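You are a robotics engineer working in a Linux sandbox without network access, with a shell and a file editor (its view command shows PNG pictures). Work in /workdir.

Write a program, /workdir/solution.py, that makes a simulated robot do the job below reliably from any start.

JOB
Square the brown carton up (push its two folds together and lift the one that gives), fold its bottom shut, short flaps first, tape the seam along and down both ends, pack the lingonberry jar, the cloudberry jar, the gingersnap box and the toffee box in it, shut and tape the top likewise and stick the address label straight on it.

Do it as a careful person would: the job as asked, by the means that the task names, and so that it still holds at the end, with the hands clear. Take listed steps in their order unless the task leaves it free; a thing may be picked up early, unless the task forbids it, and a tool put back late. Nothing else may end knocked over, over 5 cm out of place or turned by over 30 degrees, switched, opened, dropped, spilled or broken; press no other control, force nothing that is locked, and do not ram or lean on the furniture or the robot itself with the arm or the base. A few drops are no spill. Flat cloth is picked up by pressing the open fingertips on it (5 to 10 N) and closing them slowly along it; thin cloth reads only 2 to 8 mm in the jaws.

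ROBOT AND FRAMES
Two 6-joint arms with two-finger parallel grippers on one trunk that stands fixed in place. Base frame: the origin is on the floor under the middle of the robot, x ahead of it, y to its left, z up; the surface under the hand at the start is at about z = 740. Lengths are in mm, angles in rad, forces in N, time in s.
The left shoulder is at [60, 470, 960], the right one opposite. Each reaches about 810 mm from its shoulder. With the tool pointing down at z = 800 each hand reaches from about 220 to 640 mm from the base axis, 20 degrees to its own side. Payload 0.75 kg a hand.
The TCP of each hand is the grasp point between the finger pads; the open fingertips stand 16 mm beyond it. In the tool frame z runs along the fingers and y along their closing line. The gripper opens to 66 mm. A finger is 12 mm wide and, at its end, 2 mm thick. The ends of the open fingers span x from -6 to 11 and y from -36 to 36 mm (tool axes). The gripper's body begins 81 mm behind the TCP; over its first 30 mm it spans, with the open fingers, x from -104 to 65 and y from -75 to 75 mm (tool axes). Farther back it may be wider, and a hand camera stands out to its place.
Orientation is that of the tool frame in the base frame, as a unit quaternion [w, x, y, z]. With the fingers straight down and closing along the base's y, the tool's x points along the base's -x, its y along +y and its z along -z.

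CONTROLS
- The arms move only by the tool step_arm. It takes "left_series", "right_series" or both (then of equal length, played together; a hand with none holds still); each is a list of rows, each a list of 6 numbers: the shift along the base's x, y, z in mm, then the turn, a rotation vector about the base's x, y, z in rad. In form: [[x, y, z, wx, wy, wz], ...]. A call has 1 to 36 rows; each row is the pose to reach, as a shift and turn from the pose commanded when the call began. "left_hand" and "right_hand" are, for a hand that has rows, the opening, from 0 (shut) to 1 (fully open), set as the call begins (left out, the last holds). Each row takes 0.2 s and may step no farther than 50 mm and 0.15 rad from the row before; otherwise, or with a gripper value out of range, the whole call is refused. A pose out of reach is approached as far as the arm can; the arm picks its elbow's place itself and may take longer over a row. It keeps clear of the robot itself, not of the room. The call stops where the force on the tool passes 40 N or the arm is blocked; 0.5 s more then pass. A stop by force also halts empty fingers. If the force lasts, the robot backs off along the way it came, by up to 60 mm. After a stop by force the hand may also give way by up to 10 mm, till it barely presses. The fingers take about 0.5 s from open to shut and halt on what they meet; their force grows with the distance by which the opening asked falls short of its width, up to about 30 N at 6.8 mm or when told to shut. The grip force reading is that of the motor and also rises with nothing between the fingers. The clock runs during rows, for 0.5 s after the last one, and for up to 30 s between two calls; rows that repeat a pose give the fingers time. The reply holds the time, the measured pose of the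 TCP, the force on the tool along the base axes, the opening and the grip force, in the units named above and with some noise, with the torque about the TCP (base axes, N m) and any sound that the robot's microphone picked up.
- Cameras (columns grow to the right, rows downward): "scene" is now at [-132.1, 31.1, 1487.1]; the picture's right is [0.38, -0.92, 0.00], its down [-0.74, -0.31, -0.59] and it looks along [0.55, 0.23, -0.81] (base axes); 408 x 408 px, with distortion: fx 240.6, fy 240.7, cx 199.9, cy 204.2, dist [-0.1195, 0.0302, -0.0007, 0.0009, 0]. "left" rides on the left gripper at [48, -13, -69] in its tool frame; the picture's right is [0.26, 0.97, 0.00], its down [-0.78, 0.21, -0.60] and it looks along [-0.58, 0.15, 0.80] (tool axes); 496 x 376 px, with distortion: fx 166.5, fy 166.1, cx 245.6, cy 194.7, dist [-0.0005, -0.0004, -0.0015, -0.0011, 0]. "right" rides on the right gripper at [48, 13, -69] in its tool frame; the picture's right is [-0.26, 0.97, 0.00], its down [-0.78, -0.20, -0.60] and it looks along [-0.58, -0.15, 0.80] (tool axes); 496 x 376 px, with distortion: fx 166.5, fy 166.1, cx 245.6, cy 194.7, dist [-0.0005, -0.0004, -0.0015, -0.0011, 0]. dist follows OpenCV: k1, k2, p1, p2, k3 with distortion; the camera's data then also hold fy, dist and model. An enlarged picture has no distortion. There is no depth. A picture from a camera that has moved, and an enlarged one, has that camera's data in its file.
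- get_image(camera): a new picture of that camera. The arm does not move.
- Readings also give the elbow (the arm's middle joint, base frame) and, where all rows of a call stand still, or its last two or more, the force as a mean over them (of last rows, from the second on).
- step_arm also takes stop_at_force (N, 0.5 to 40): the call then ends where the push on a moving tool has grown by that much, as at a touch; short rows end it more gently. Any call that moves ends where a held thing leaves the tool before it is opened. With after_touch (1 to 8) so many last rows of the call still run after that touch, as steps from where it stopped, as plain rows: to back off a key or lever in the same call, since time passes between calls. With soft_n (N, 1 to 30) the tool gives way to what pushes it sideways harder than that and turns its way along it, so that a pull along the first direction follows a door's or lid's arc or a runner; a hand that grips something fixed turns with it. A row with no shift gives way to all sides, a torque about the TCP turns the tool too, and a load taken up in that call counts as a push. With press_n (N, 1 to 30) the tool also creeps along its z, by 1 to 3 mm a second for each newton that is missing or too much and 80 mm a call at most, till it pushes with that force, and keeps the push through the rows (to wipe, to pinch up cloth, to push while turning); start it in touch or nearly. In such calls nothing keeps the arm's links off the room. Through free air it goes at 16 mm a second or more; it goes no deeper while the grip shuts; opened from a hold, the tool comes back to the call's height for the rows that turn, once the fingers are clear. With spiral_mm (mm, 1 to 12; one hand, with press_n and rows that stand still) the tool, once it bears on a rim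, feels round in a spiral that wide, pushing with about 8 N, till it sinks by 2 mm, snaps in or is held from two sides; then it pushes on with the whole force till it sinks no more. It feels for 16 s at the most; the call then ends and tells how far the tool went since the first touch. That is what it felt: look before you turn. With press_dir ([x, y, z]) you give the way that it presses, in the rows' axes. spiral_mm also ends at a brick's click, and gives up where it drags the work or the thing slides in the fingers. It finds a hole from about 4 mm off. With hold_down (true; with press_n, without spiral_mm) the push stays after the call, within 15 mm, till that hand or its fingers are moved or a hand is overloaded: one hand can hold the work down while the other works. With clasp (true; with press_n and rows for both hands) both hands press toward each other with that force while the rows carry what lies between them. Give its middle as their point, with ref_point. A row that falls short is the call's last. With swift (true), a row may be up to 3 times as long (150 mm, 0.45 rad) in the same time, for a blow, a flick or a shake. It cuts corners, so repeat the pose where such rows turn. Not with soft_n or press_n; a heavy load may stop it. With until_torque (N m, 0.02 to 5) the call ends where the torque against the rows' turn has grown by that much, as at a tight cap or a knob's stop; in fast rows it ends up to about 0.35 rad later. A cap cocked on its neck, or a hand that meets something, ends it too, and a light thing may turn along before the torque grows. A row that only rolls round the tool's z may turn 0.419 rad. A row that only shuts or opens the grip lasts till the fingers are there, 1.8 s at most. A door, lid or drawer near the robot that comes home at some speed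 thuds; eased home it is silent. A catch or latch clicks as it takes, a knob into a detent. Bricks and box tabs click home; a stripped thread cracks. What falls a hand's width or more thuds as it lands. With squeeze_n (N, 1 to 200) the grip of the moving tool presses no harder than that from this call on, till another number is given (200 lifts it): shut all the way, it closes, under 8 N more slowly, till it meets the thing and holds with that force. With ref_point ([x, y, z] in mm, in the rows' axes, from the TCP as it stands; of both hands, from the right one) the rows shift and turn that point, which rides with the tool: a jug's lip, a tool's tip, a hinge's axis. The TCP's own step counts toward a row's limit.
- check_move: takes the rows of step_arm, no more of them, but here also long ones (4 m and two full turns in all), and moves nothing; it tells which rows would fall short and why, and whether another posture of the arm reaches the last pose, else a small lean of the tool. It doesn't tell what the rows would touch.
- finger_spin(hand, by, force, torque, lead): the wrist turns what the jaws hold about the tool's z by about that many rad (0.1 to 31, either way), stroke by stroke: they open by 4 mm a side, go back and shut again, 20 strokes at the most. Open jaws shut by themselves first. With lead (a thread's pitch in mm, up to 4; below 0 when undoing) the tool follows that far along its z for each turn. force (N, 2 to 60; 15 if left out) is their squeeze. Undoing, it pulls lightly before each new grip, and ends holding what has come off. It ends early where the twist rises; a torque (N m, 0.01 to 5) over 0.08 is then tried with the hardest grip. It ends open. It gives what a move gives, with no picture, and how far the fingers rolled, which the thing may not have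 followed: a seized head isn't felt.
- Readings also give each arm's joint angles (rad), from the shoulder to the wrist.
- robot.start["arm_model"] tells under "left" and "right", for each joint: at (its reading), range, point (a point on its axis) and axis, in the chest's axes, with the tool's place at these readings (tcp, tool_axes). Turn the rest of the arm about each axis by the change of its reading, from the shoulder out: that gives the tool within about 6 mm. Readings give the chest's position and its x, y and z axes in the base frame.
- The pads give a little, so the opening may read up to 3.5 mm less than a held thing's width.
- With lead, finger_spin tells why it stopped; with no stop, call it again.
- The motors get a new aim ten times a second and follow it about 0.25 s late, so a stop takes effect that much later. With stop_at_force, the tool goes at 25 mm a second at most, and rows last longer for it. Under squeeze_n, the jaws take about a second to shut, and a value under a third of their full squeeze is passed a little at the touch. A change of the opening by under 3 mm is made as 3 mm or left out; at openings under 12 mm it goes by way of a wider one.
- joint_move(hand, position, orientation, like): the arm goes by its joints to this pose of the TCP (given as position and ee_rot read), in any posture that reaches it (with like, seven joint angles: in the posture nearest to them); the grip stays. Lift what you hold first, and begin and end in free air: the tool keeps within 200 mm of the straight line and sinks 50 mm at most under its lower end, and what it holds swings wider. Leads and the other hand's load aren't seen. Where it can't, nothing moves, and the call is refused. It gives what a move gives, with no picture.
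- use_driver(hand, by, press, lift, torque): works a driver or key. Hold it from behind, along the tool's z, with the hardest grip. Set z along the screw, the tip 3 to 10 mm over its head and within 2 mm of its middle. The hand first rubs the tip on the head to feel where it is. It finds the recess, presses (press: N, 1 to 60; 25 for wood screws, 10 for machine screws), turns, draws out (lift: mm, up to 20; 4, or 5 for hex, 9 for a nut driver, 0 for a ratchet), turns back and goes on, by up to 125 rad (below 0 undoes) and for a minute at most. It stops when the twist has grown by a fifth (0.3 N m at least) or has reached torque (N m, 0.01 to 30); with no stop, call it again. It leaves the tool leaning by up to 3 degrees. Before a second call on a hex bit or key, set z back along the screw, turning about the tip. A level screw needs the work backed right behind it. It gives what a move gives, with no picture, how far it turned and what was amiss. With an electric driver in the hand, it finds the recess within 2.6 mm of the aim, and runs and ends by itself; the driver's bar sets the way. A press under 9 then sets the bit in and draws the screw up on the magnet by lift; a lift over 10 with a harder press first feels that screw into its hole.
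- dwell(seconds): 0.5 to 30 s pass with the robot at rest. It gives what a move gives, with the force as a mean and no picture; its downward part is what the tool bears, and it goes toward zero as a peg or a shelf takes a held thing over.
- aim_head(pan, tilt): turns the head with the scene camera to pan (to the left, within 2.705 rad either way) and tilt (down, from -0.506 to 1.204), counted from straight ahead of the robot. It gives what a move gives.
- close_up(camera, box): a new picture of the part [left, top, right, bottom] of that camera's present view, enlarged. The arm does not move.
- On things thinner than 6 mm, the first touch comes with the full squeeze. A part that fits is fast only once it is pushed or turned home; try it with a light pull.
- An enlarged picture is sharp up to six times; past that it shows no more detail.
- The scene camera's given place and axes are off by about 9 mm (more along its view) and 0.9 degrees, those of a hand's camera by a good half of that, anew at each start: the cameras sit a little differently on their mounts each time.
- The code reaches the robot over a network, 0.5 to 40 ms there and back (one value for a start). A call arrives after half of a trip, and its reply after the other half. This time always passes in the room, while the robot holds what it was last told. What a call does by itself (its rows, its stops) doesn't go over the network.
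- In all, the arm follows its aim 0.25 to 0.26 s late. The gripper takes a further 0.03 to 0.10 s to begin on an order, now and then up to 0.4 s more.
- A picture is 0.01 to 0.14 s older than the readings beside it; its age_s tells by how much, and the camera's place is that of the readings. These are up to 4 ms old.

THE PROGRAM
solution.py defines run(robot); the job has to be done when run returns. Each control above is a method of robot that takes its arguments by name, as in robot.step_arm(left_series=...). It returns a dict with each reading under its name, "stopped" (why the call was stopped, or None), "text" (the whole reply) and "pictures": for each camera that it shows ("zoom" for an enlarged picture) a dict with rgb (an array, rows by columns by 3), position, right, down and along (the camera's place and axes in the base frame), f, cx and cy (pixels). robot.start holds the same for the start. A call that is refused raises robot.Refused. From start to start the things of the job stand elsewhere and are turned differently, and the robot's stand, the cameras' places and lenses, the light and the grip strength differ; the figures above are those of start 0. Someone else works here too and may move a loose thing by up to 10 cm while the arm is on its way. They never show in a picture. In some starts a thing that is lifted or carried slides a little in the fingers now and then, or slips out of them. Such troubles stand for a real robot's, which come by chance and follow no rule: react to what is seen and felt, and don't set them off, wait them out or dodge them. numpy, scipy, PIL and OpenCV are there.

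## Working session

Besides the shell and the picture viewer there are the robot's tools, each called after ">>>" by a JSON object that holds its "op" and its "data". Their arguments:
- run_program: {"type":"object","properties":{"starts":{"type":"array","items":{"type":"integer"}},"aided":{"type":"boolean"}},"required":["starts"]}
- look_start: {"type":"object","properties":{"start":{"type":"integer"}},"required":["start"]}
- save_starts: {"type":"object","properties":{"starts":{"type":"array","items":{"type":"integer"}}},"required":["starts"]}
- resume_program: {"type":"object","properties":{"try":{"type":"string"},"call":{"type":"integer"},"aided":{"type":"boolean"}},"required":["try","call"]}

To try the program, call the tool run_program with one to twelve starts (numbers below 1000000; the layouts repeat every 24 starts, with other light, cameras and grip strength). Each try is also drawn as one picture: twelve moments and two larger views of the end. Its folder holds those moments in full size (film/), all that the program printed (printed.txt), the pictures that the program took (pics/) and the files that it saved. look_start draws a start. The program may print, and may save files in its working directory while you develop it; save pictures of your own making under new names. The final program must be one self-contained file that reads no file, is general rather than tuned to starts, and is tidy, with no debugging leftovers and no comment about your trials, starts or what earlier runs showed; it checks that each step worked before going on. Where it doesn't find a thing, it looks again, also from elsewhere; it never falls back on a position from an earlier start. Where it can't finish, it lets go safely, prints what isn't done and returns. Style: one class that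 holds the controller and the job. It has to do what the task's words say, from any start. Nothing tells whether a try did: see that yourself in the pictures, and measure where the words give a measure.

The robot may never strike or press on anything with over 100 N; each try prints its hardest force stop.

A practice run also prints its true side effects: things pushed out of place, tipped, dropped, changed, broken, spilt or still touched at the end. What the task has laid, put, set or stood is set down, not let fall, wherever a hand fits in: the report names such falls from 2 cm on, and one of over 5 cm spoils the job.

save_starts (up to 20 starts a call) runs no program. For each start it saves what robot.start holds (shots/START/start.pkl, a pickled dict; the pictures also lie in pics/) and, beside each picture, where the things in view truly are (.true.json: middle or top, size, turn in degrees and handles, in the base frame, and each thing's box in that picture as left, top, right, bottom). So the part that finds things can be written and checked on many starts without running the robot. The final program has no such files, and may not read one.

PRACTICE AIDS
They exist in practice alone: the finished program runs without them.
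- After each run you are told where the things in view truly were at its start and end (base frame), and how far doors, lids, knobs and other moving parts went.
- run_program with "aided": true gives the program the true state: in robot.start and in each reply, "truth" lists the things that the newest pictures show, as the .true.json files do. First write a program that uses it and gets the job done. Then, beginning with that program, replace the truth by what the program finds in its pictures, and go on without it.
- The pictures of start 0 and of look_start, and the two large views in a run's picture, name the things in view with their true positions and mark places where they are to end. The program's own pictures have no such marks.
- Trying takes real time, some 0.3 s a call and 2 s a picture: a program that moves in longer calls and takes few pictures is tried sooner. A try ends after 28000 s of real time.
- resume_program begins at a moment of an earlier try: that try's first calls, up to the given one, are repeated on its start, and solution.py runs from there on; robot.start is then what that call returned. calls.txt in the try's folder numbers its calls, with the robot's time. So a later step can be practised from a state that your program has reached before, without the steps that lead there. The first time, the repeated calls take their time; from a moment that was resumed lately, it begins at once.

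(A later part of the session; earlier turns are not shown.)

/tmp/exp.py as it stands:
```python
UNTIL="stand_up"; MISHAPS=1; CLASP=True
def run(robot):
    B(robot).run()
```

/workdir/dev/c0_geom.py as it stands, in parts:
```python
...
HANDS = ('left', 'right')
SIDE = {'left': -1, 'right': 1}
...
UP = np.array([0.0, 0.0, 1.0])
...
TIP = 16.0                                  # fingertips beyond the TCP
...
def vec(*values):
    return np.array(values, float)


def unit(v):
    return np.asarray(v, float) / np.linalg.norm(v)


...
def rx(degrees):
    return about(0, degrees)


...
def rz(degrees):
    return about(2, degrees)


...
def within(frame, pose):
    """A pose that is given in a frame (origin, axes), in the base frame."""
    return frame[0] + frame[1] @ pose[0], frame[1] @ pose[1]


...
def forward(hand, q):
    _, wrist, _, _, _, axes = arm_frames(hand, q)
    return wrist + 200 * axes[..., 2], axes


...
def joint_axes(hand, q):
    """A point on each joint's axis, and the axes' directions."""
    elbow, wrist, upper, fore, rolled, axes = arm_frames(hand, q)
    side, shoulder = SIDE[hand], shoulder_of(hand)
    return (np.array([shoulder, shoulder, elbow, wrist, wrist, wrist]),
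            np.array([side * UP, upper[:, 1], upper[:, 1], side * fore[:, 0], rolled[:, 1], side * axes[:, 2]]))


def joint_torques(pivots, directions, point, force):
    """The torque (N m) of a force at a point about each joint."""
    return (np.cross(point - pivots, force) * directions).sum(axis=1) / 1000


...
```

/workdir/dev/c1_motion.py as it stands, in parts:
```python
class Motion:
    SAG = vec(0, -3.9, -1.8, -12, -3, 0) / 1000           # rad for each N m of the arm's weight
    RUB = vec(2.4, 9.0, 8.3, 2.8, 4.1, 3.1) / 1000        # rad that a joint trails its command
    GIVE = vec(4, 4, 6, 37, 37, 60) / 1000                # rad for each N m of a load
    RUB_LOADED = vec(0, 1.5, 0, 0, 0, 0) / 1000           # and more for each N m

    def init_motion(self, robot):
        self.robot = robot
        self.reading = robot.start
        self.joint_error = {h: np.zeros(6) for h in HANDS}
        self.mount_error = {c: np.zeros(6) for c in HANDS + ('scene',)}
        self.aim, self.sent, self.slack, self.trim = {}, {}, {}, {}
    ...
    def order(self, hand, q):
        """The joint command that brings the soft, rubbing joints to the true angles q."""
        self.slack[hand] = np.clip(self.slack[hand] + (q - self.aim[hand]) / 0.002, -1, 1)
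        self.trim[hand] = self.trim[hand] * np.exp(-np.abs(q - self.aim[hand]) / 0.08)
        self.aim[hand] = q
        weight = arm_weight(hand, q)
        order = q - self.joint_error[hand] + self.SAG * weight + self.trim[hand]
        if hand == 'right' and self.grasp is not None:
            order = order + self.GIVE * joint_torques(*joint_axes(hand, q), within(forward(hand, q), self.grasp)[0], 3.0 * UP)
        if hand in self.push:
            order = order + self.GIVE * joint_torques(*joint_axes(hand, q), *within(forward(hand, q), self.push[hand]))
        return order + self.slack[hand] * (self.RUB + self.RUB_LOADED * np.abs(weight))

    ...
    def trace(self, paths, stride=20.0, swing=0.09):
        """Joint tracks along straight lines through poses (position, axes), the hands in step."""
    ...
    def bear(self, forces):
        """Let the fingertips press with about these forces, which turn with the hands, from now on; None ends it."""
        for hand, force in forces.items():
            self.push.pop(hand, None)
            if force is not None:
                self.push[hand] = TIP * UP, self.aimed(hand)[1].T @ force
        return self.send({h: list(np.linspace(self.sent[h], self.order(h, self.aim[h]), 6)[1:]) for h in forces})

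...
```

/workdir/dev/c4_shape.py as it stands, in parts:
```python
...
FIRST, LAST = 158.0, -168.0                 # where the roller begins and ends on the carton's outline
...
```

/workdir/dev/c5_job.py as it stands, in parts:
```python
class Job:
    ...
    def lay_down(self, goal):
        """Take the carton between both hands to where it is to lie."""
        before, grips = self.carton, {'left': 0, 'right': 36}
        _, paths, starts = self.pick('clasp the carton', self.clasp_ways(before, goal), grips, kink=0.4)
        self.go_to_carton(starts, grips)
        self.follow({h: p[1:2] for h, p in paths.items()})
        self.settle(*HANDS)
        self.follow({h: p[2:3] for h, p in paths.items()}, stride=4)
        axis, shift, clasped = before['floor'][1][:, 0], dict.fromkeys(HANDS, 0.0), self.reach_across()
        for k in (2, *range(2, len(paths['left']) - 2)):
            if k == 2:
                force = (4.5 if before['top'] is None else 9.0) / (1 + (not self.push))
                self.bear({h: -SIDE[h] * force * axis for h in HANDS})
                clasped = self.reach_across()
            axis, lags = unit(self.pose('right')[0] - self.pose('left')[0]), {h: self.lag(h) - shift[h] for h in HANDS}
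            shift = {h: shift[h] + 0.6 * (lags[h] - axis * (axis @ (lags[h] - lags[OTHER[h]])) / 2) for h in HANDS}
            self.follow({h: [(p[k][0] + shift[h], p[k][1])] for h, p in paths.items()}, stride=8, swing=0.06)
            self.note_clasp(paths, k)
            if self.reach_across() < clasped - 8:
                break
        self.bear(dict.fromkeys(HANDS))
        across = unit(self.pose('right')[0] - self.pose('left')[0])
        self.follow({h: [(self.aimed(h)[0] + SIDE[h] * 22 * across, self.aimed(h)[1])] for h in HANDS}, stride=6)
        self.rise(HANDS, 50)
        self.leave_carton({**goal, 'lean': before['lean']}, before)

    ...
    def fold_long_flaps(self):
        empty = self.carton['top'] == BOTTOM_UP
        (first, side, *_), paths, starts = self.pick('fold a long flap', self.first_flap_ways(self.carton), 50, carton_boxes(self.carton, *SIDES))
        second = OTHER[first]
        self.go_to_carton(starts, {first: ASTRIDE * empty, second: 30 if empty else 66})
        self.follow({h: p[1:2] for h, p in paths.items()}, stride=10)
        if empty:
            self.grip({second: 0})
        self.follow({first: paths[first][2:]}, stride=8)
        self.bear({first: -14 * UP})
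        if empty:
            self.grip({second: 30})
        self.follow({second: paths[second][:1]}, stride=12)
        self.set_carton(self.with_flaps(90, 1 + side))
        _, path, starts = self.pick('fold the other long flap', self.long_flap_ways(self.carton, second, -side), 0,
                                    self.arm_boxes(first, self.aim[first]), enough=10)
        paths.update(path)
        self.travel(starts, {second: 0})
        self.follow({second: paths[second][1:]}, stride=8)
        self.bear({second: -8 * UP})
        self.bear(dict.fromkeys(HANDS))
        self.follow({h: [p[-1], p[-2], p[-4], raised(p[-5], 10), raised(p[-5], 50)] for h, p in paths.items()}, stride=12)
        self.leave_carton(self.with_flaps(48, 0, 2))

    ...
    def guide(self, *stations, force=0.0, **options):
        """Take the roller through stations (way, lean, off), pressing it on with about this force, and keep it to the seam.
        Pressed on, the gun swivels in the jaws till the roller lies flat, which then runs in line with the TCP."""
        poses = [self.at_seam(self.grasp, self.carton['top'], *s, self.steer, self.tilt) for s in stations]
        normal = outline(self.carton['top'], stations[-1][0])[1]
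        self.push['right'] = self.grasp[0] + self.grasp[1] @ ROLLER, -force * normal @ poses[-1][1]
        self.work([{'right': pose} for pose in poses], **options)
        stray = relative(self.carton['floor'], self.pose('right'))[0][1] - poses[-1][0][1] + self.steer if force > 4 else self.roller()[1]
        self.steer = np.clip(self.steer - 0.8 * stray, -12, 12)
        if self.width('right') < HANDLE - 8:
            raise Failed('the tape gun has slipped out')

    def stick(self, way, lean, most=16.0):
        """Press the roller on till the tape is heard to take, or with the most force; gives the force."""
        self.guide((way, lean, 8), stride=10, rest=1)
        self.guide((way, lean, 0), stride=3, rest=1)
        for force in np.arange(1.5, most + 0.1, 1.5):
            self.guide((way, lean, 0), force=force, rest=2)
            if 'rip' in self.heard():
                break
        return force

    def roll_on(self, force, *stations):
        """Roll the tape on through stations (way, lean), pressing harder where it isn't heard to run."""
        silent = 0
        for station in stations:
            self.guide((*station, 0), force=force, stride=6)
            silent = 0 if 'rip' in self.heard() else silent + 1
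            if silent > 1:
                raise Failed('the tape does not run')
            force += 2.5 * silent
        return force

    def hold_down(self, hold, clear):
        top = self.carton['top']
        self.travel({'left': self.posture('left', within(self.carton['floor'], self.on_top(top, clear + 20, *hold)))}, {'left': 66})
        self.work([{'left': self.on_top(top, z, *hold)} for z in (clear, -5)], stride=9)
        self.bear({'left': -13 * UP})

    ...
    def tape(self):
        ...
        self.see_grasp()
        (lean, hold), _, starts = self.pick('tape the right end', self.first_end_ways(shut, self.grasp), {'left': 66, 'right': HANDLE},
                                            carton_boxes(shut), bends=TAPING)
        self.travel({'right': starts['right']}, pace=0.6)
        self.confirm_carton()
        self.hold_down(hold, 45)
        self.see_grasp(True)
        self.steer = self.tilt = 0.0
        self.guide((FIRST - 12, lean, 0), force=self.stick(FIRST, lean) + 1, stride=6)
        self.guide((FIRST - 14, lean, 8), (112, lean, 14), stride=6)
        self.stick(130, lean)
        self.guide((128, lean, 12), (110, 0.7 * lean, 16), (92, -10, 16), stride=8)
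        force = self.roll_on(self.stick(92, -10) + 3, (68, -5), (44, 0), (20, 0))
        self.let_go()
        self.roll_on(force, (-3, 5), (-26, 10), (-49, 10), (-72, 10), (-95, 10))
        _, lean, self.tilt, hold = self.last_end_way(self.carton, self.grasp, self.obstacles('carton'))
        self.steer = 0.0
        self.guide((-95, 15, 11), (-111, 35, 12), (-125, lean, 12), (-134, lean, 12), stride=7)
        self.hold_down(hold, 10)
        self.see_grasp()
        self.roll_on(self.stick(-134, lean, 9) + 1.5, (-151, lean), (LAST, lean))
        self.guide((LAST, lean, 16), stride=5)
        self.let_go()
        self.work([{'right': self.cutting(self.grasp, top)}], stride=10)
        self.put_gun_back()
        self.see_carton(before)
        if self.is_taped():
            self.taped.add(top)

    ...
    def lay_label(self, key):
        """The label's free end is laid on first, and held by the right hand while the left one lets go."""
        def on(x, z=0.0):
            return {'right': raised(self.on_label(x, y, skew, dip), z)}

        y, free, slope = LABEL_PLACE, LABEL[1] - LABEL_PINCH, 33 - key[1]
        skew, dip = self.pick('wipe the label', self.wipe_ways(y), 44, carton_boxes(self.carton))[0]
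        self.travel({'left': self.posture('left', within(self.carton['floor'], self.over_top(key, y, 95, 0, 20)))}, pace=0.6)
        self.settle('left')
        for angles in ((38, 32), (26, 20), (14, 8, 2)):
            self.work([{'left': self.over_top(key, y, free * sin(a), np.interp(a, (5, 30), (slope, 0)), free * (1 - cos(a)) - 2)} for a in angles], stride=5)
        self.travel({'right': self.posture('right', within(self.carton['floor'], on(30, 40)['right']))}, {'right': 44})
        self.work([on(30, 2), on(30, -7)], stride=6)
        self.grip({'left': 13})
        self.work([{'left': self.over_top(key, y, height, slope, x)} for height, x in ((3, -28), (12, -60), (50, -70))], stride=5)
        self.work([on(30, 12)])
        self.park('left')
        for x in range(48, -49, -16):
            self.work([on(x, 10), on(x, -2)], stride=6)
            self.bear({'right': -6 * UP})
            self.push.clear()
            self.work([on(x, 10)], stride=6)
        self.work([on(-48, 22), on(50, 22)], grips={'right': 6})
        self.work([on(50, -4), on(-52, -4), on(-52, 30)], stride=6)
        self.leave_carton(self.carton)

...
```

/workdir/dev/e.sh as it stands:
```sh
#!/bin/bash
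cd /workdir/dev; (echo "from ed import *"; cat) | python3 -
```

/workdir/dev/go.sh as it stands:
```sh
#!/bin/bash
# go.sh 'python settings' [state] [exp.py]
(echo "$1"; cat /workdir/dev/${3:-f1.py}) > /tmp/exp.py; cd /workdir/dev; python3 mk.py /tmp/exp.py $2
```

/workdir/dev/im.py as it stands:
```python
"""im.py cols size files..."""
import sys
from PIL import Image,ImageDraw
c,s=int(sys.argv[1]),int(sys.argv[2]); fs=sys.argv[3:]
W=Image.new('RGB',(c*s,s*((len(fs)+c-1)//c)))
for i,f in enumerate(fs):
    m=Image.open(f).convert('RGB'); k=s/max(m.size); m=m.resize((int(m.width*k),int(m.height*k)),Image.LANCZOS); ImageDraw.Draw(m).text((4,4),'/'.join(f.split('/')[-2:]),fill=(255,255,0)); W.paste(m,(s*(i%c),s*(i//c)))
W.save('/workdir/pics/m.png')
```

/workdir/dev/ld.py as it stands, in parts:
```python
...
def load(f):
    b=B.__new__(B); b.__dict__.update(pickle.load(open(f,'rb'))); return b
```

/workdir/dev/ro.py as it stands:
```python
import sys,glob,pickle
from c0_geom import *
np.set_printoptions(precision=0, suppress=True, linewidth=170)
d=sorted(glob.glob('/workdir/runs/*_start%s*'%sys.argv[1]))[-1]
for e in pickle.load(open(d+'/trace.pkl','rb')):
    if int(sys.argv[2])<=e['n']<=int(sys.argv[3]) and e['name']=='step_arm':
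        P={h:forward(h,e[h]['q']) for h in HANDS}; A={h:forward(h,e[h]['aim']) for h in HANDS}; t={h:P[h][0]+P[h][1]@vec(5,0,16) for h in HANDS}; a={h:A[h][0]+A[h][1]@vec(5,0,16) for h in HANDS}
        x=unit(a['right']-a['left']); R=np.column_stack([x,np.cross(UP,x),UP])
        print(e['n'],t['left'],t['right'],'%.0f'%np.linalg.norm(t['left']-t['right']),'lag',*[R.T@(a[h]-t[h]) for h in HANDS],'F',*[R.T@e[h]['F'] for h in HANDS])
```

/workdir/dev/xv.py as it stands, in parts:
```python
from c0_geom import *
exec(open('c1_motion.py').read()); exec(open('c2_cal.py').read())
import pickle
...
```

>>> {"op": "resume_program", "data": {"try": "091_start98", "call": 228, "aided": true}}

```text
start 98: the program ran to its end; ended at 487 s after 33 calls; force stops 0; side effects: none; picture: runs/092_start98/film.png
truly, at the start (base frame, mm): brown carton middle [416.0, -94.0, 742.0], turned -120.0 degrees; lingonberry jar middle [385.0, 278.0, 781.0], turned -95.0 degrees; brown carton inside top [377.0, -72.0, 813.0], turned -120.0 degrees; cloudberry jar middle [376.0, 168.0, 781.0], turned -95.0 degrees; gingersnap box middle [298.0, 285.0, 768.0], turned -95.0 degrees; toffee box middle [290.0, 175.0, 765.0], turned -95.0 degrees; address label middle [508.0, 156.0, 815.0], turned -106.0 degrees; preserve board middle [339.0, 226.0, 744.0], turned -95.0 degrees; label feeder middle [533.0, 149.0, 777.0], turned -106.0 degrees; brown carton left bottom flap middle [360.0, -26.0, 748.0], turned to 0.0 degrees (shut 90.0, open 0.0); brown carton front bottom flap middle [341.0, -50.0, 742.0], turned to 0.0 degrees (shut 90.0, open 0.0); brown carton back bottom flap middle [270.0, -171.0, 751.0], turned to 0.0 degrees (shut 90.0, open 0.0); brown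 carton left wall middle [431.0, -68.0, 748.0], turned to 2.0 degrees (shut 90.0, open 0.0); brown carton back wall middle [345.0, -215.0, 751.0], turned to 178.0 degrees (shut 90.0, open 0.0); brown carton left top flap middle [502.0, -110.0, 748.0], turned to 0.0 degrees (shut 90.0, open 0.0); brown carton front top flap middle [490.0, -138.0, 742.0], turned to 0.0 degrees (shut 90.0, open 0.0)
truly, at the end (base frame, mm): brown carton middle [499.0, -93.0, 885.0], turned -81.0 degrees; lingonberry jar middle [385.0, 278.0, 781.0], turned -95.0 degrees; cloudberry jar middle [376.0, 168.0, 781.0], turned -95.0 degrees; gingersnap box middle [298.0, 285.0, 768.0], turned -95.0 degrees; toffee box middle [290.0, 175.0, 765.0], turned -95.0 degrees; address label middle [508.0, 156.0, 815.0], turned -106.0 degrees; blue tape gun middle [405.0, -447.0, 769.0], turned 8.0 degrees; brown carton right top flap middle [432.0, -206.0, 814.0], turned to 0.0 degrees (shut 90.0, open 0.0)
truly, parts that move: brown carton left bottom flap turns from 90 (shut) to 0 (open) degrees: 0 at the start, 0 to 95.4 on the way, 92.7 at the end; brown carton front bottom flap turns from 90 (shut) to 0 (open) degrees: 0 at the start, 0 to 90.7 on the way, 90.5 at the end; brown carton back bottom flap turns from 90 (shut) to 0 (open) degrees: 0 at the start, 0 to 90.7 on the way, 90.5 at the end; brown carton left wall turns from 90 (shut) to 0 (open) degrees: 2 at the start, 2 to 89.9 on the way, 89.9 at the end; brown carton back wall turns from 90 (shut) to 0 (open) degrees: 178 at the start, 90.1 to 178 on the way, 90.1 at the end; brown carton left top flap turns from 90 (shut) to 0 (open) degrees: 0 at the start, 0 to 0 on the way, 0 at the end; brown carton front top flap turns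 from 90 (shut) to 0 (open) degrees: 0 at the start, -1.4 to 1.1 on the way, 0.2 at the end; brown carton right bottom flap turns from 90 (shut) to 0 (open) degrees: 95.6 at the start, 94 to 95.6 on the way, 94 at the end
EXC KeyError('until') [('run', 2581), ('run', 2599), ('run', 1936), ('do_job', 1913), ('next_step', 2552)]
```

```bash
cd /workdir/dev; cut -c1-120 ../runs/092_start98/log.txt; python3 im.py 6 260 ../runs/092_start98/s*clasp.png
```

```text
== 228 roll_over 442s cpu 0
239    clasp 2 211 [ 0 -2  1] [ 3 -1  1] tilt 90 yaw -50.7 z 862.0
242    clasp 2 210 [ 1 -5  3] [ 4 -2  1] tilt 90 yaw -51.7 z 861.0
244    clasp 3 211 [-2 -1 -2] [ 2 -1 -2] tilt 90 yaw -51.7 z 874.0
246    clasp 4 211 [-1 -1  2] [ 3 -1  1] tilt 101 yaw -53.7 z 907.0
248    clasp 5 211 [0 2 4] [3 0 0] tilt 112 yaw -56.7 z 928.0
250    clasp 6 210 [-1  4  0] [ 2 -1  1] tilt 123 yaw -60.7 z 942.0
252    clasp 7 200 [2 6 5] [-5  1  1] tilt 164 yaw -65.7 z 914.0
261 486s carton 450 0.58 [ 503. -102.] -81 lean 96 [  1.   2.   1. -13.] | err [14.  1.] 0 tilt 180 lean 90 [1. 0. 0. 0.
== 261 stand_up 486s cpu 3
EXC KeyError('until') [('run', 2581), ('run', 2599), ('run', 1936), ('do_job', 1913), ('next_step', 2552)]
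```

View /workdir/pics/m.png

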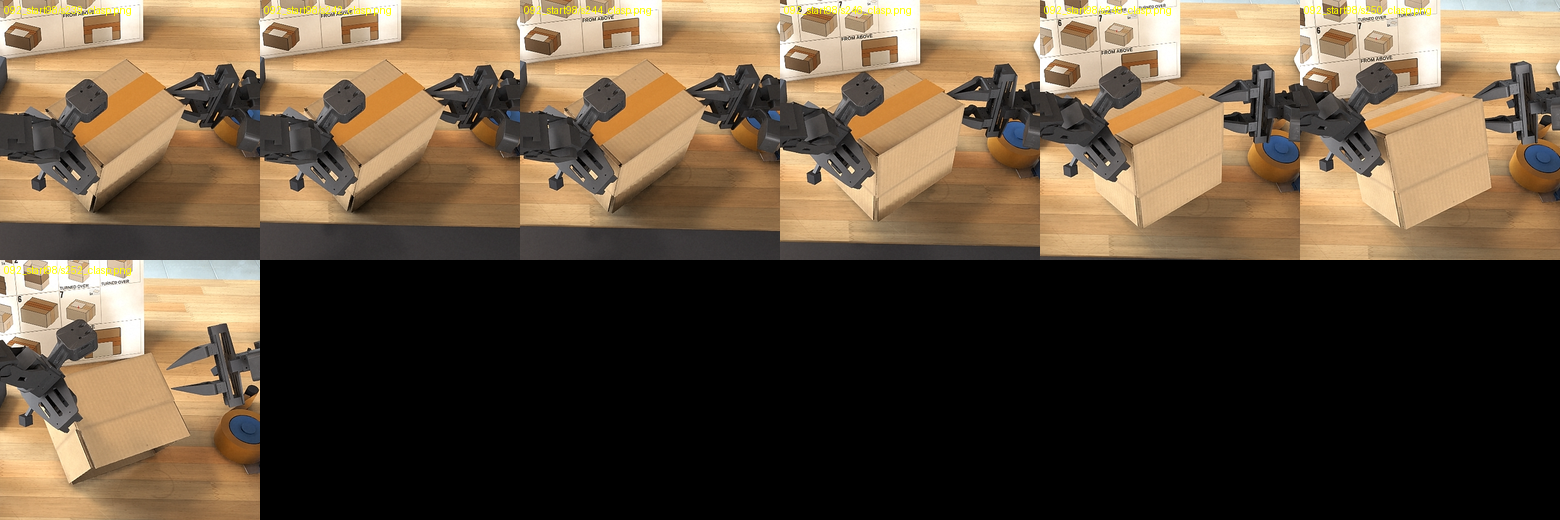

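```bash
cd /workdir/dev; python3 ro.py 98 236 253; python3 - <<'EOF'
import pickle
from c0_geom import *
np.set_printoptions(precision=1, suppress=True, linewidth=170)
for e in pickle.load(open('/workdir/runs/092_start98/trace.pkl','rb')):
    if 240<=e['n']<=253 and e['name']=='step_arm': print(e['n'],*[np.degrees(e[h]['aim']).round() for h in HANDS],*[(1000*(e[h]['q']-e[h]['aim'])).round() for h in HANDS])
EOF
python3 im.py 2 600 ../runs/092_start98/s250_clasp.png ../runs/092_start98/s252_clasp.png
```

```text
236 [269. -62. 872.] [ 412. -228.  878.] 219 lag [ 2. -0.  2.] [-2. -1. -1.] F [-15.   6.   1.] [ 10.   7. -10.]
237 [268. -65. 872.] [ 413. -229.  879.] 219 lag [1. 2. 2.] [-4. -1. -2.] F [-20.   5.   2.] [ 15.   8. -10.]
238 [268. -65. 875.] [ 412. -229.  878.] 219 lag [-1.  4.  0.] [-5.  0. -3.] F [ 8. -8. -1.] [11.  3. -0.]
240 [267. -68. 877.] [ 412. -231.  878.] 218 lag [-2.  6. -2.] [-6.  2. -3.] F [-7. -4. -4.] [18.  5.  0.]
241 [267. -68. 877.] [ 411. -231.  878.] 218 lag [-4.  9. -3.] [-7.  3. -3.] F [ 1. -7. -1.] [17.  0.  6.]
243 [268. -64. 888.] [ 411. -229.  891.] 218 lag [-3.  8. -0.] [-7.  3. -1.] F [-17.   1.  -8.] [ 22.   7. -10.]
245 [289. -63. 914.] [ 426. -233.  909.] 218 lag [-4.  8. -3.] [-8.  3. -3.] F [-19.   1.  -8.] [14. -2. -7.]
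247 [313. -60. 931.] [ 439. -237.  917.] 218 lag [-5.  5. -7.] [-9.  2. -3.] F [-19.   1.  -7.] [15. -2. -9.]
249 [336. -57. 934.] [ 452. -240.  921.] 217 lag [-6.  2. -5.] [-8.  3. -4.] F [-34.   3.  -2.] [16. -2. -8.]
251 [362. -56. 938.] [ 462. -237.  919.] 207 lag [ -9.  -2. -10.] [-1.  3. -5.] F [-16.   0.  -1.] [ -4. -10.   2.]
253 [358. -50. 931.] [ 464. -233.  914.] 212 lag [-2. -2. -3.] [ 2. -1. -0.] F [-5.  0.  1.] [ -6. -10.   2.]
240 [ 73.  29.  89. -23.  33.  39.] [  5.  41. 114. -92. -91. -65.] [  7.   1.  -0. -10. -20.   3.] [-15. -11.   7.  -2.   2.  -4.]
241 [ 73.  28.  90. -23.  32.  39.] [  5.  41. 114. -92. -91. -65.] [ 11.   4.  -9. -12. -21.   8.] [-21. -12.   9.  -5.  -0.  -4.]
243 [ 72.  27.  89. -22.  34.  37.] [  5.  39. 114. -91. -91. -63.] [ 10.   7.  -6.  -7. -21.  -4.] [-20.  -6.   4. -11.  -2.  -4.]
245 [ 69.  25.  87. -16.  36.  27.] [  5.  34. 114. -93. -86. -47.] [ 13.   4.  -4. -20. -29.  16.] [-22.  -3.   1.  -5. -15.  -5.]
247 [ 66.  25.  84. -10.  38.  18.] [  4.  31. 111. -96. -83. -31.] [ 10.  -2.  -3. -20. -30.  16.] [-23.   3.  -7.  -7. -22.  -1.]
249 [63. 26. 82. -5. 38.  9.] [   4.   29.  108. -100.  -80.  -15.] [  7.  -1.   2. -25. -40.  24.] [-24.   0.  -2.  -2. -24.  -5.]
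251 [60. 28. 79. -0. 39.  0.] [   4.   30.  103. -105.  -78.    0.] [ -3.  -4.  -3.  -4. -48.   1.] [ -9.  -0.   0.   5. -27.  -7.]
253 [60. 28. 79. -0. 39.  0.] [   4.   30.  103. -105.  -78.    0.] [ -1.   2. -10.  -7.   4.   4.] [ 5.  4. -7.  0. -1.  0.]
```

View /workdir/pics/m.png

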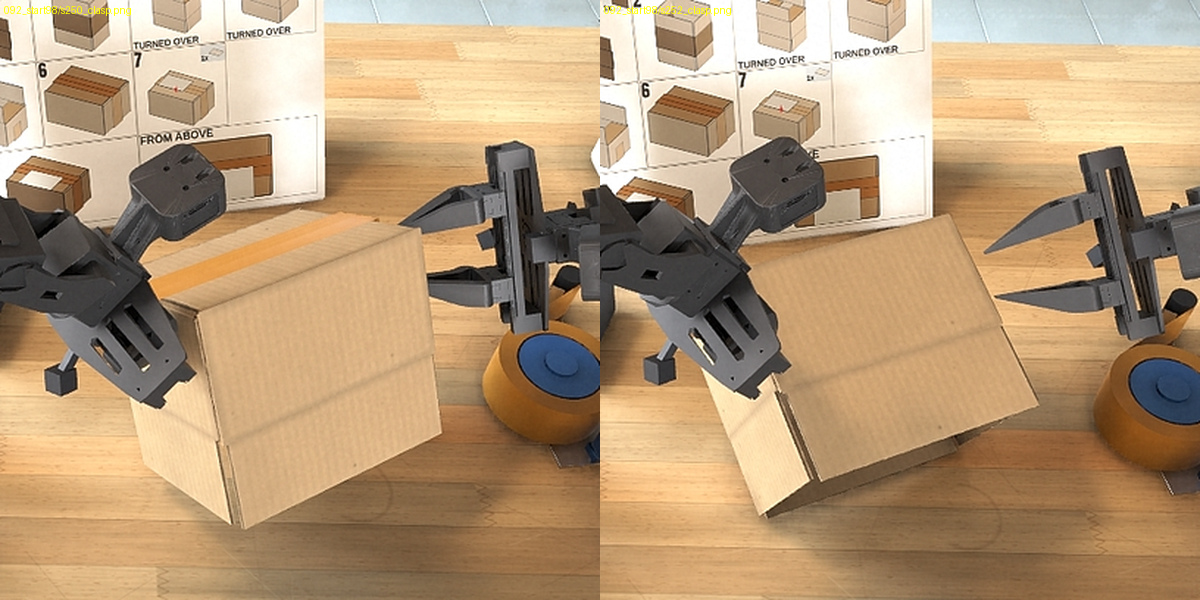

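```bash
cd /workdir/dev; cat > cl.py <<'EOF'
"""cl.py START from to F: wrench at the tips from the joints' deflection"""
import sys,glob,pickle
from c0_geom import *
np.set_printoptions(precision=1, suppress=True, linewidth=190)
GIVE=vec(4,4,6,37,37,60)/1000
d=sorted(glob.glob('/workdir/runs/*_start%s*'%sys.argv[1]))[-1]
for e in pickle.load(open(d+'/trace.pkl','rb')):
    if int(sys.argv[2])<=e['n']<=int(sys.argv[3]) and e['name']=='step_arm':
        t={h:within(forward(h,e[h]['q']),(TIP*UP,np.eye(3)))[0] for h in HANDS}; x=unit(t['right']-t['left']); out=[]
        for h in HANDS:
            a=joint_torques(*joint_axes(h,e[h]['q']),t[h],-SIDE[h]*x); dev=e[h]['q']-e[h]['aim']
            out+=[h[0],(1000*a*GIVE).round(1),(1000*dev).round().astype(int),e[h]['slack'].round().astype(int),np.round(e[h]['T'],1)]
        print(e['n'],*out[:5]); print('   ',*out[5:])
EOF
python3 cl.py 98 237 253
```

```text
237 l [-0.8 -0.4 -1.8 -2.4 -5.2  0. ] [ 3  5 -4  6  3 -8] [-1  1 -1  1  1 -1] [0.5 0.  0.1]
    r [ 1.7  0.2  1.  -4.1 -1.9  0. ] [-7 -9  2  3  6 -5] [ 1 -1  1  1  1 -1] [ 0.1  0.  -0.1]
238 l [-0.7 -0.3 -1.7 -2.3 -5.1 -0. ] [ 5  3 -3 -1 -6  2] [-1 -1  1  1  0 -1] [0.4 0.2 0.1]
    r [ 1.7  0.2  1.  -4.1 -2.  -0. ] [-10 -11   4   0   5   0] [ 1  0  1  1  1 -1] [ 0.1  0.  -0.2]
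240 l [-0.8 -0.3 -1.7 -2.3 -4.9 -0. ] [  7   1   0 -10 -20   3] [-1 -1  1  1  0 -1] [0.3 0.1 0. ]
    r [ 1.7  0.2  1.  -4.1 -2.  -0. ] [-15 -11   7  -2   2  -4] [ 1  0  1  1  1 -1] [-0.1  0.1 -0.4]
241 l [-0.8 -0.3 -1.7 -2.2 -4.8  0. ] [ 11   4  -9 -12 -21   8] [-1 -1  1  0 -1  0] [0.5 0.3 0.2]
    r [ 1.7  0.2  1.  -4.1 -2.   0. ] [-21 -12   9  -5   0  -4] [ 1  1  1  1  1 -1] [-0.3  0.1 -0.1]
243 l [-0.7 -0.3 -1.7 -2.2 -5.1  0. ] [ 10   7  -6  -7 -21  -4] [-1 -1  0  1  1 -1] [-0.1  0.  -0.1]
    r [ 1.7  0.2  0.9 -3.9 -2.   0. ] [-20  -6   4 -11  -2  -4] [ 1 -1  1  1  1  1] [ 0.2 -0.   0. ]
245 l [-0.6 -0.1 -1.6 -1.8 -5.5 -0. ] [ 13   4  -4 -20 -29  16] [-1 -1 -1  1  1 -1] [-0.1 -0.  -0.1]
    r [ 1.7  0.1  0.9 -3.3 -3.  -0. ] [-22  -3   1  -5 -15  -5] [-1 -1 -1 -1  1  1] [ 0.3 -0.   0.1]
247 l [-0.4  0.1 -1.4 -1.2 -5.8  0. ] [ 10  -2  -3 -20 -30  16] [-1 -1 -1  1  1 -1] [-0.1 -0.  -0.1]
    r [ 1.8 -0.   0.8 -2.1 -3.8 -0. ] [-23   3  -7  -7 -22  -1] [-1 -1 -1 -1  1  1] [0.3 0.  0.1]
249 l [-0.2  0.1 -1.4 -0.6 -6.1 -0. ] [  7  -1   2 -25 -40  24] [-1  1 -1  1  1 -1] [-0.1 -0.1 -0. ]
    r [ 1.8 -0.   0.7 -1.2 -4.   0. ] [-24   0  -2  -2 -24  -5] [-1 -1 -1 -1  1  1] [0.3 0.1 0.2]
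251 l [ 0.1  0.2 -1.3  0.1 -5.9 -0. ] [ -3  -4  -3  -4 -48   1] [-1  1 -1  1  1 -1] [0.3 0.  0. ]
    r [ 1.8 -0.1  0.5  0.2 -4.2  0. ] [ -9   0   0   5 -27  -7] [ 1  1 -1 -1  1  1] [ 0.  -0.  -0.1]
253 l [ 0.   0.1 -1.4  0.  -6.2  0. ] [ -1   2 -10  -7   4   4] [-1  1 -1  1  1 -1] [-0.2 -0.1 -0. ]
    r [ 1.9 -0.1  0.6  0.1 -4.3 -0. ] [ 5  4 -7  0 -1  0] [ 1  1 -1 -1  1  1] [0.2 0.1 0.1]
```

```bash
cd /workdir/dev; cat > cp.py <<'EOF'
"""cp.py DIR: the tips in the true carton's frame"""
import sys,glob,pickle
from c0_geom import *
np.set_printoptions(precision=0, suppress=True, linewidth=190)
for f in sorted(glob.glob(sys.argv[1]+'/d*_clasp.pkl')):
    d=pickle.load(open(f,'rb')); c=d['truth']['carton']; R=rz(c['yaw'])@rx(90-c['tilt']); o=vec(*c['centre'])+R@vec(0,71.75,0)
    print(f[-13:-10],c['tilt'],*[R.T@(within(forward(h,d['q'][h]),(vec(x,y,16),np.eye(3)))[0]-o) for h,x,y in(('left',10,0),('left',0,0),('right',10,19),('right',10,-19))])
EOF
python3 cp.py ../runs/092_start98
```

```text
239 90 [-113.  -27.   10.] [-105.  -27.   16.] [112. -15.  -3.] [112. -16.  35.]
242 90 [-113.  -31.   13.] [-105.  -31.   19.] [112. -14.  -2.] [111. -15.  36.]
244 90 [-114.  -28.   11.] [-105.  -28.   17.] [111. -14.  -2.] [111. -14.  36.]
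246 101 [-112.  -28.   12.] [-104.  -29.   18.] [112. -14.  -7.] [113. -14.  31.]
248 112 [-112.  -29.   18.] [-104.  -31.   23.] [111. -12.  -9.] [113. -12.  29.]
250 123 [-113.  -30.   14.] [-105.  -33.   19.] [109. -11.  -7.] [110. -10.  31.]
252 164 [-101. -103.  -34.] [ -93. -108.  -31.] [112. -70. -36.] [111. -88.  -3.]
```

```bash
cd /workdir/dev; python3 cl.py 110 338 346 | cut -c1-100; grep -n "^23[6-9]\|^24[01] " ../runs/092_start98/calls.txt | cut -c1-260
```

```text
338 l [-0.9 -0.3 -1.7 -2.8 -4.1 -0. ] [-1 -5  8  6 -3 -7] [ 1 -1  1 -1 -1  1] [0.3 0.  0.2]
    r [ 1.8  0.2  1.  -4.8 -2.4 -0. ] [-1 -2  3  4 -1 -1] [-1 -1 -1 -1 -1  1] [-0.1  0.  -0.1]
339 l [-0.9 -0.3 -1.7 -2.8 -4.4  0. ] [-1 -3 -3  9 -1 -8] [-1  1 -1  1  1 -1] [-0.3 -0.  -0.2]
    r [ 1.8  0.2  1.  -4.8 -2.4 -0. ] [-4 -3  1 -2  4  5] [ 1 -1  1  1  1 -1] [0.2 0.  0.2]
340 l [-1.  -0.2 -1.6 -2.7 -4.   0. ] [  6   2 -17   5 -27 -15] [-1  1 -1  1  1 -1] [0.6 0.2 0.3]
    r [ 1.7  0.2  1.  -5.  -2.5  0. ] [-22  -8  12 -10  -6  -5] [ 1 -1  1  1  1 -1] [-0.3 -0.  -0.4]
341 l [-1.  -0.1 -1.5 -2.7 -4.2 -0. ] [  7   1 -20  15 -22 -33] [-1 -1 -1  1  1 -1] [-0.1  0.2 -0.1]
    r [ 1.7  0.1  1.  -4.8 -2.7 -0. ] [-22  -3   9 -20  -9  -3] [ 1 -1  1  0  1  1] [-0.   0.  -0.1]
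342 l [-0.9  0.1 -1.3 -2.3 -4.6  0. ] [ 13   1 -23  14 -29 -28] [-1 -1 -1  1  1 -1] [-0.2 -0.  -0.2]
    r [ 1.7 -0.   0.9 -4.  -3.9  0. ] [-24   3   3 -15 -29  -7] [-1 -1 -1 -1  1  1] [ 0.2  0.  -0. ]
343 l [-0.7  0.2 -1.2 -1.8 -5.   0. ] [ 14  -1 -27  15 -25 -22] [-1 -1 -1  1  1 -1] [ 0.1  0.  -0.1]
    r [ 1.8 -0.1  0.8 -2.7 -4.9  0. ] [-27   5   2 -12 -34  -4] [-1 -1 -1 -1  1  1] [ 0.2  0.  -0. ]
344 l [-0.4  0.3 -1.2 -1.  -5.5  0. ] [  9   3 -23   1 -30  -6] [-1  1 -1  1  1 -1] [ 0.2  0.  -0. ]
    r [ 1.8 -0.1  0.7 -1.2 -5.4 -0. ] [-32   5   3  -5 -35  -6] [-1 -1 -1 -1  1  1] [ 0.1 -0.   0.1]
345 l [ 0.   0.4 -1.  -0.  -5.3 -0. ] [ -6   3 -36  11 -39 -15] [-1  1 -1  1  1 -1] [0.4 0.1 0. ]
    r [ 1.8 -0.3  0.3  1.  -5.1  0. ] [ 19   1   5   5 -51 -10] [ 1  1 -1 -1  1  1] [-0.1 -0.1 -0.2]
346 l [-0.1  0.2 -1.2 -0.2 -6.  -0. ] [ -8   5 -28  12  20 -14] [-1  1 -1  1  1 -1] [-0.3 -0.1 -0.1]
    r [ 1.9 -0.1  0.5  0.5 -5.4  0. ] [ 5  1 -6 -4 -1  0] [ 1  1 -1 -1  1  1] [0.2 0.1 0.2]
236:236 459.3 s step_arm
237:237 460.8 s step_arm
238:238 461.6 s step_arm
239:239 461.6 s close_up
240:240 463.1 s step_arm
241:241 463.8 s step_arm
```

```bash
cd /workdir/dev; python3 - <<'EOF'
import sys,glob,pickle
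from c0_geom import *
np.set_printoptions(precision=1, suppress=True, linewidth=190)
for s,a,b in((110,66,90),(105,78,100)):
  for h in HANDS:
    print(s,h)
    for e in pickle.load(open('/workdir/runs/090_start%d/trace.pkl'%s,'rb')):
        if a<=e['n']<=b and e['name']=='step_arm' and e['n']%3==0:
            x=e[h]; P,D=joint_axes(h,x['q']); t=joint_torques(P,D,forward(h,x['q'])[0],x['F'])+D@x['T']
            print(e['n'],'F',x['F'].round(),'tau',t,'dev',(1000*(x['q']-x['aim'])).round())
EOF
```

```text
110 left
66 F [-8.  8. 11.] tau [ 0.5 -3.5  1.1 -0.   2.  -0. ] dev [ 4. -9. -2. -6.  0.  9.]
69 F [ 6. -7. -8.] tau [-0.2  2.2 -1.2  0.1 -1.5  0. ] dev [  4.  -4.  -3. -12.  -3.  10.]
72 F [-10.  12.   6.] tau [-0.5 -1.   2.9 -0.3  2.   0. ] dev [ -6.  -9.   6. -10.  -1.   4.]
75 F [-10.  11.   7.] tau [-0.3 -1.6  2.5 -0.2  1.9  0. ] dev [ -6.  -7.   6. -10.   1.   4.]
78 F [-8. 11.  9.] tau [-1.2 -2.8  1.6 -0.2  1.5  0.1] dev [ -7.  -7.   4. -12.   3.   6.]
81 F [-11.  16.  11.] tau [-1.6 -2.7  2.9 -0.5  2.4  0.1] dev [ -9.  -7.   2. -14.   8.   7.]
84 F [-10.  16.  10.] tau [-2.2 -2.6  2.9 -0.6  2.3  0.1] dev [-11.  -7.   0. -16.  10.   7.]
90 F [ 10.  -8. -10.] tau [-1.8  4.4 -0.2  0.1 -2.2 -0.1] dev [ -4.  -0.  11.  -5. -11.  -1.]
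110 right
66 F [-15.  -2.   9.] tau [ 1.2 -1.1  3.7 -0.4  3.2 -0. ] dev [  6.  -5.   0.   1. -10.   0.]
69 F [14.  2. -8.] tau [-1.1  0.8 -3.6  0.3 -3.2 -0. ] dev [  1.  -6.   6.   3. -14.  -4.]
72 F [10. -3. -6.] tau [-2.9  1.4 -1.9 -0.4 -2.1  0. ] dev [-10.   2.   4.  -5.   4.   3.]
75 F [16. -7. -7.] tau [-5.8  0.5 -3.6 -1.  -3.3  0. ] dev [-24.   7.   2. -15.   0.   2.]
78 F [ 12. -12.  -8.] tau [-7.4  1.6 -2.1 -1.8 -3.   0. ] dev [-40.   4.   4. -21.  -5.  -0.]
81 F [ 14. -17.  -6.] tau [-9.9  0.9 -2.4 -2.5 -3.1 -0. ] dev [-53.   0.   5. -29.  -6.   3.]
84 F [ 10. -20.  -6.] tau [-11.2   1.8  -0.9  -3.3  -2.7   0. ] dev [-66.  -2.   5. -37.  -8.   6.]
90 F [ 2. -2.  5.] tau [-1.2 -2.4 -1.5  0.2 -0.   0. ] dev [  2.  -2.   1.  -6. -14.   1.]
105 left
78 F [-2.  4.  5.] tau [ 0.  -1.7  0.2  0.1  0.8  0.1] dev [ -1.  -0. -11.   1.   7.  -4.]
81 F [-6. 14.  9.] tau [-0.8 -2.   2.7  0.2  2.8  0. ] dev [ -1.  -7. -10.   3.  12.  -5.]
84 F [  7. -16.  -7.] tau [ 0.9  0.7 -3.6 -0.2 -2.9 -0.1] dev [-2. -5. -3. -4. -1.  1.]
87 F [-10.  21.   8.] tau [-0.3 -0.3  5.   0.4  3.8 -0.1] dev [ 1. -8.  4. -6.  8.  2.]
90 F [-10.  20.   9.] tau [-0.2 -1.2  4.2  0.3  3.5 -0. ] dev [ 1. -6.  2. -4. 11.  2.]
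93 F [-8. 17. 10.] tau [-0.3 -2.5  2.8  0.2  2.9 -0. ] dev [ 1. -6.  1. -4. 13.  2.]
99 F [ 2. -6.  3.] tau [-0.  -2.8 -2.6 -0.3 -0.6  0.1] dev [-4. -4.  6. -2.  6. -2.]
105 right
78 F [-19.  -1.   8.] tau [ 0.9 -0.2  5.1 -0.6  3.7  0.1] dev [  4. -11.   8.   1. -10.   2.]
81 F [-14.  -1.   8.] tau [ 0.7 -0.5  3.8 -0.4  3.1  0. ] dev [ 4. -9.  6.  1. -8.  2.]
84 F [-13.   0.   3.] tau [ 0.8  0.9  3.9 -0.4  2.3  0. ] dev [-1.  1.  2. -5.  1.  6.]
87 F [20. -7. -6.] tau [-4.7 -1.2 -6.  -0.4 -4.   0. ] dev [-20.  -1.  -2. -12.  -4.  -2.]
90 F [ 17. -12.  -6.] tau [-6.6 -0.4 -5.  -1.5 -3.8 -0. ] dev [-37.  -6.  -1. -18. -11.  -4.]
93 F [ 23. -16.  -4.] tau [-9.1 -1.9 -7.1 -1.8 -4.8  0. ] dev [-49.  -8.  -8. -24. -14.  -3.]
99 F [17. -2. -4.] tau [-3.  -0.1 -4.5 -0.2 -3.7 -0.1] dev [-11.  -9.   7.  -4. -12.  -3.]
```

```bash
cd /workdir/dev; python3 - <<'EOF'
import sys,glob,pickle
from c0_geom import *
np.set_printoptions(precision=1, suppress=True, linewidth=190)
for s,ns in((110,(190,193,198,202,208,210,212,214,217)),(98,(477,479,483,485,487,489))):
    for e in pickle.load(open('/workdir/runs/090_start%d/trace.pkl'%s,'rb')):
        if e['n'] in ns:
            h='right'; x=e[h]; P,D=joint_axes(h,x['q']); t=joint_torques(P,D,forward(h,x['q'])[0],x['F'])+D@x['T']
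            print(e['n'],'F',x['F'].round(),'T',x['T'].round(1),'tau',t,'dev',(1000*(x['q']-x['aim'])).round(),np.degrees(x['q'][3:5]).round())
EOF
```

```text
190 F [0. 1. 2.] T [-0.2  0.2 -0.1] tau [ 0.1 -0.8 -0.9  0.1 -0.1 -0. ] dev [  3.   5.  -4.   8. -16.  -3.] [-41. -37.]
193 F [1. 1. 6.] T [-0.   0.3 -0.2] tau [ 0.2 -2.1 -2.2  0.5 -0.7  0.2] dev [ -3.  -5. -11.  -3. -15.  26.] [-38. -40.]
198 F [-1. -2. 11.] T [ 0.1  0.4 -0.1] tau [-0.3 -4.9 -4.3  0.5 -1.9  0.4] dev [-12. -21. -14. -22. -25.  34.] [ -3. -36.]
202 F [ 4.  0. 18.] T [0.  0.4 0. ] tau [-0.9 -7.2 -8.1  0.6 -3.2  0.3] dev [-12. -23. -28. -15. -32.  37.] [ -2. -38.]
208 F [-6. -8. 14.] T [-0.1  0.4 -0. ] tau [-0.5 -7.3 -4.1  0.1 -2.6  0.2] dev [ -4. -31. -25. -13. -35.  11.] [ 14. -39.]
210 F [-0. -1. 26.] T [ 0.   0.4 -0.1] tau [ -0.3 -11.1 -10.9  -0.3  -4.8   0.2] dev [ -2. -42. -29.  -2. -44.   5.] [ 14. -42.]
212 F [ 4. -0. 27.] T [-0.3 -0.1  0.1] tau [ -1.3 -11.4 -11.7  -1.2  -4.9  -0.3] dev [ -0. -46. -35. -14. -45. -27.] [ 26. -45.]
214 F [ 0. -3. 31.] T [-0.3 -0.   0. ] tau [ -1.  -13.8 -12.7  -1.3  -5.8  -0.2] dev [  1. -64. -36. -10. -41. -34.] [ 25. -46.]
217 F [ 2. -4. 36.] T [-0.4 -0.1 -0. ] tau [ -1.8 -16.3 -14.5  -1.9  -6.8  -0.4] dev [ -2. -67. -39. -26. -61. -34.] [ 30. -51.]
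```

```bash
cd /workdir/dev; ./e.sh <<'EOF'
sub('c1_motion.py',"GIVE = vec(4, 4, 6, 37, 37, 60) / 1000                ","GIVE = vec(5.5, 4.2, 2.6, 11, 9, 60) / 1000           ")
sub('c1_motion.py',"[0], 3.0 * UP)","[0], 4.0 * UP)")
sub('c5_job.py',"(4.5 if before['top'] is None else 9.0)","(7.0 if before['top'] is None else 11.0)")
sub('c5_job.py',"self.bear({first: -14 * UP})","self.bear({first: -22 * UP})")
sub('c5_job.py',"self.bear({second: -8 * UP})","self.bear({second: -13 * UP})")
sub('c5_job.py',"self.bear({'left': -13 * UP})","self.bear({'left': -20 * UP})")
sub('c5_job.py',"self.bear({'right': -6 * UP})","self.bear({'right': -10 * UP})")
sub('c5_job.py',"most=16.0","most=25.0")
sub('c5_job.py',"np.arange(1.5, most + 0.1, 1.5)","np.arange(2.5, most + 0.1, 2.5)")
sub('c5_job.py',"if force > 4 else","if force > 6 else")
sub('c5_job.py',"force += 2.5 * silent","force += 4 * silent")
sub('c5_job.py',"force=self.stick(FIRST, lean) + 1,","force=self.stick(FIRST, lean) + 2,")
sub('c5_job.py',"self.stick(92, -10) + 3,","self.stick(92, -10) + 5,")
sub('c5_job.py',"self.stick(-134, lean, 9) + 1.5","self.stick(-134, lean, 15) + 2.5")
EOF
./go.sh 'UNTIL="stand_up"; MISHAPS=1; CLASP=True' ../runs/091_start98/at228.pkl
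```

```text
(no output)
```

>>> {"op": "resume_program", "data": {"try": "091_start98", "call": 228, "aided": true}}

```text
start 98: the program ran to its end; ended at 486 s after 33 calls; force stops 0; side effects: none; picture: runs/093_start98/film.png
truly, at the start (base frame, mm): brown carton middle [416.0, -94.0, 742.0], turned -120.0 degrees; lingonberry jar middle [385.0, 278.0, 781.0], turned -95.0 degrees; brown carton inside top [377.0, -72.0, 813.0], turned -120.0 degrees; cloudberry jar middle [376.0, 168.0, 781.0], turned -95.0 degrees; gingersnap box middle [298.0, 285.0, 768.0], turned -95.0 degrees; toffee box middle [290.0, 175.0, 765.0], turned -95.0 degrees; address label middle [508.0, 156.0, 815.0], turned -106.0 degrees; preserve board middle [339.0, 226.0, 744.0], turned -95.0 degrees; label feeder middle [533.0, 149.0, 777.0], turned -106.0 degrees; brown carton left bottom flap middle [360.0, -26.0, 748.0], turned to 0.0 degrees (shut 90.0, open 0.0); brown carton front bottom flap middle [341.0, -50.0, 742.0], turned to 0.0 degrees (shut 90.0, open 0.0); brown carton back bottom flap middle [270.0, -171.0, 751.0], turned to 0.0 degrees (shut 90.0, open 0.0); brown carton left wall middle [431.0, -68.0, 748.0], turned to 2.0 degrees (shut 90.0, open 0.0); brown carton back wall middle [345.0, -215.0, 751.0], turned to 178.0 degrees (shut 90.0, open 0.0); brown carton left top flap middle [502.0, -110.0, 748.0], turned to 0.0 degrees (shut 90.0, open 0.0); brown carton front top flap middle [490.0, -138.0, 742.0], turned to 0.0 degrees (shut 90.0, open 0.0)
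truly, at the end (base frame, mm): brown carton middle [514.0, -80.0, 885.0], turned -88.0 degrees; lingonberry jar middle [385.0, 278.0, 781.0], turned -95.0 degrees; cloudberry jar middle [376.0, 168.0, 781.0], turned -95.0 degrees; gingersnap box middle [298.0, 285.0, 768.0], turned -95.0 degrees; toffee box middle [290.0, 175.0, 765.0], turned -95.0 degrees; address label middle [508.0, 156.0, 815.0], turned -106.0 degrees; blue tape gun middle [405.0, -447.0, 769.0], turned 8.0 degrees
truly, parts that move: brown carton left bottom flap turns from 90 (shut) to 0 (open) degrees: 0 at the start, 0 to 94.5 on the way, 92.7 at the end; brown carton front bottom flap turns from 90 (shut) to 0 (open) degrees: 0 at the start, 0 to 90.6 on the way, 90.5 at the end; brown carton back bottom flap turns from 90 (shut) to 0 (open) degrees: 0 at the start, 0 to 90.7 on the way, 90.5 at the end; brown carton left wall turns from 90 (shut) to 0 (open) degrees: 2 at the start, 2 to 89.9 on the way, 89.9 at the end; brown carton back wall turns from 90 (shut) to 0 (open) degrees: 178 at the start, 90.1 to 178 on the way, 90.1 at the end; brown carton left top flap turns from 90 (shut) to 0 (open) degrees: 0 at the start, 0 to 0 on the way, 0 at the end; brown carton front top flap turns from 90 (shut) to 0 (open) degrees: 0 at the start, 0 to 0.2 on the way, 0.2 at the end; brown carton right bottom flap turns from 90 (shut) to 0 (open) degrees: 95.6 at the start, 93.9 to 95.6 on the way, 93.9 at the end
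EXC KeyError('until') [('run', 2581), ('run', 2599), ('run', 1936), ('do_job', 1913), ('next_step', 2552)]
```

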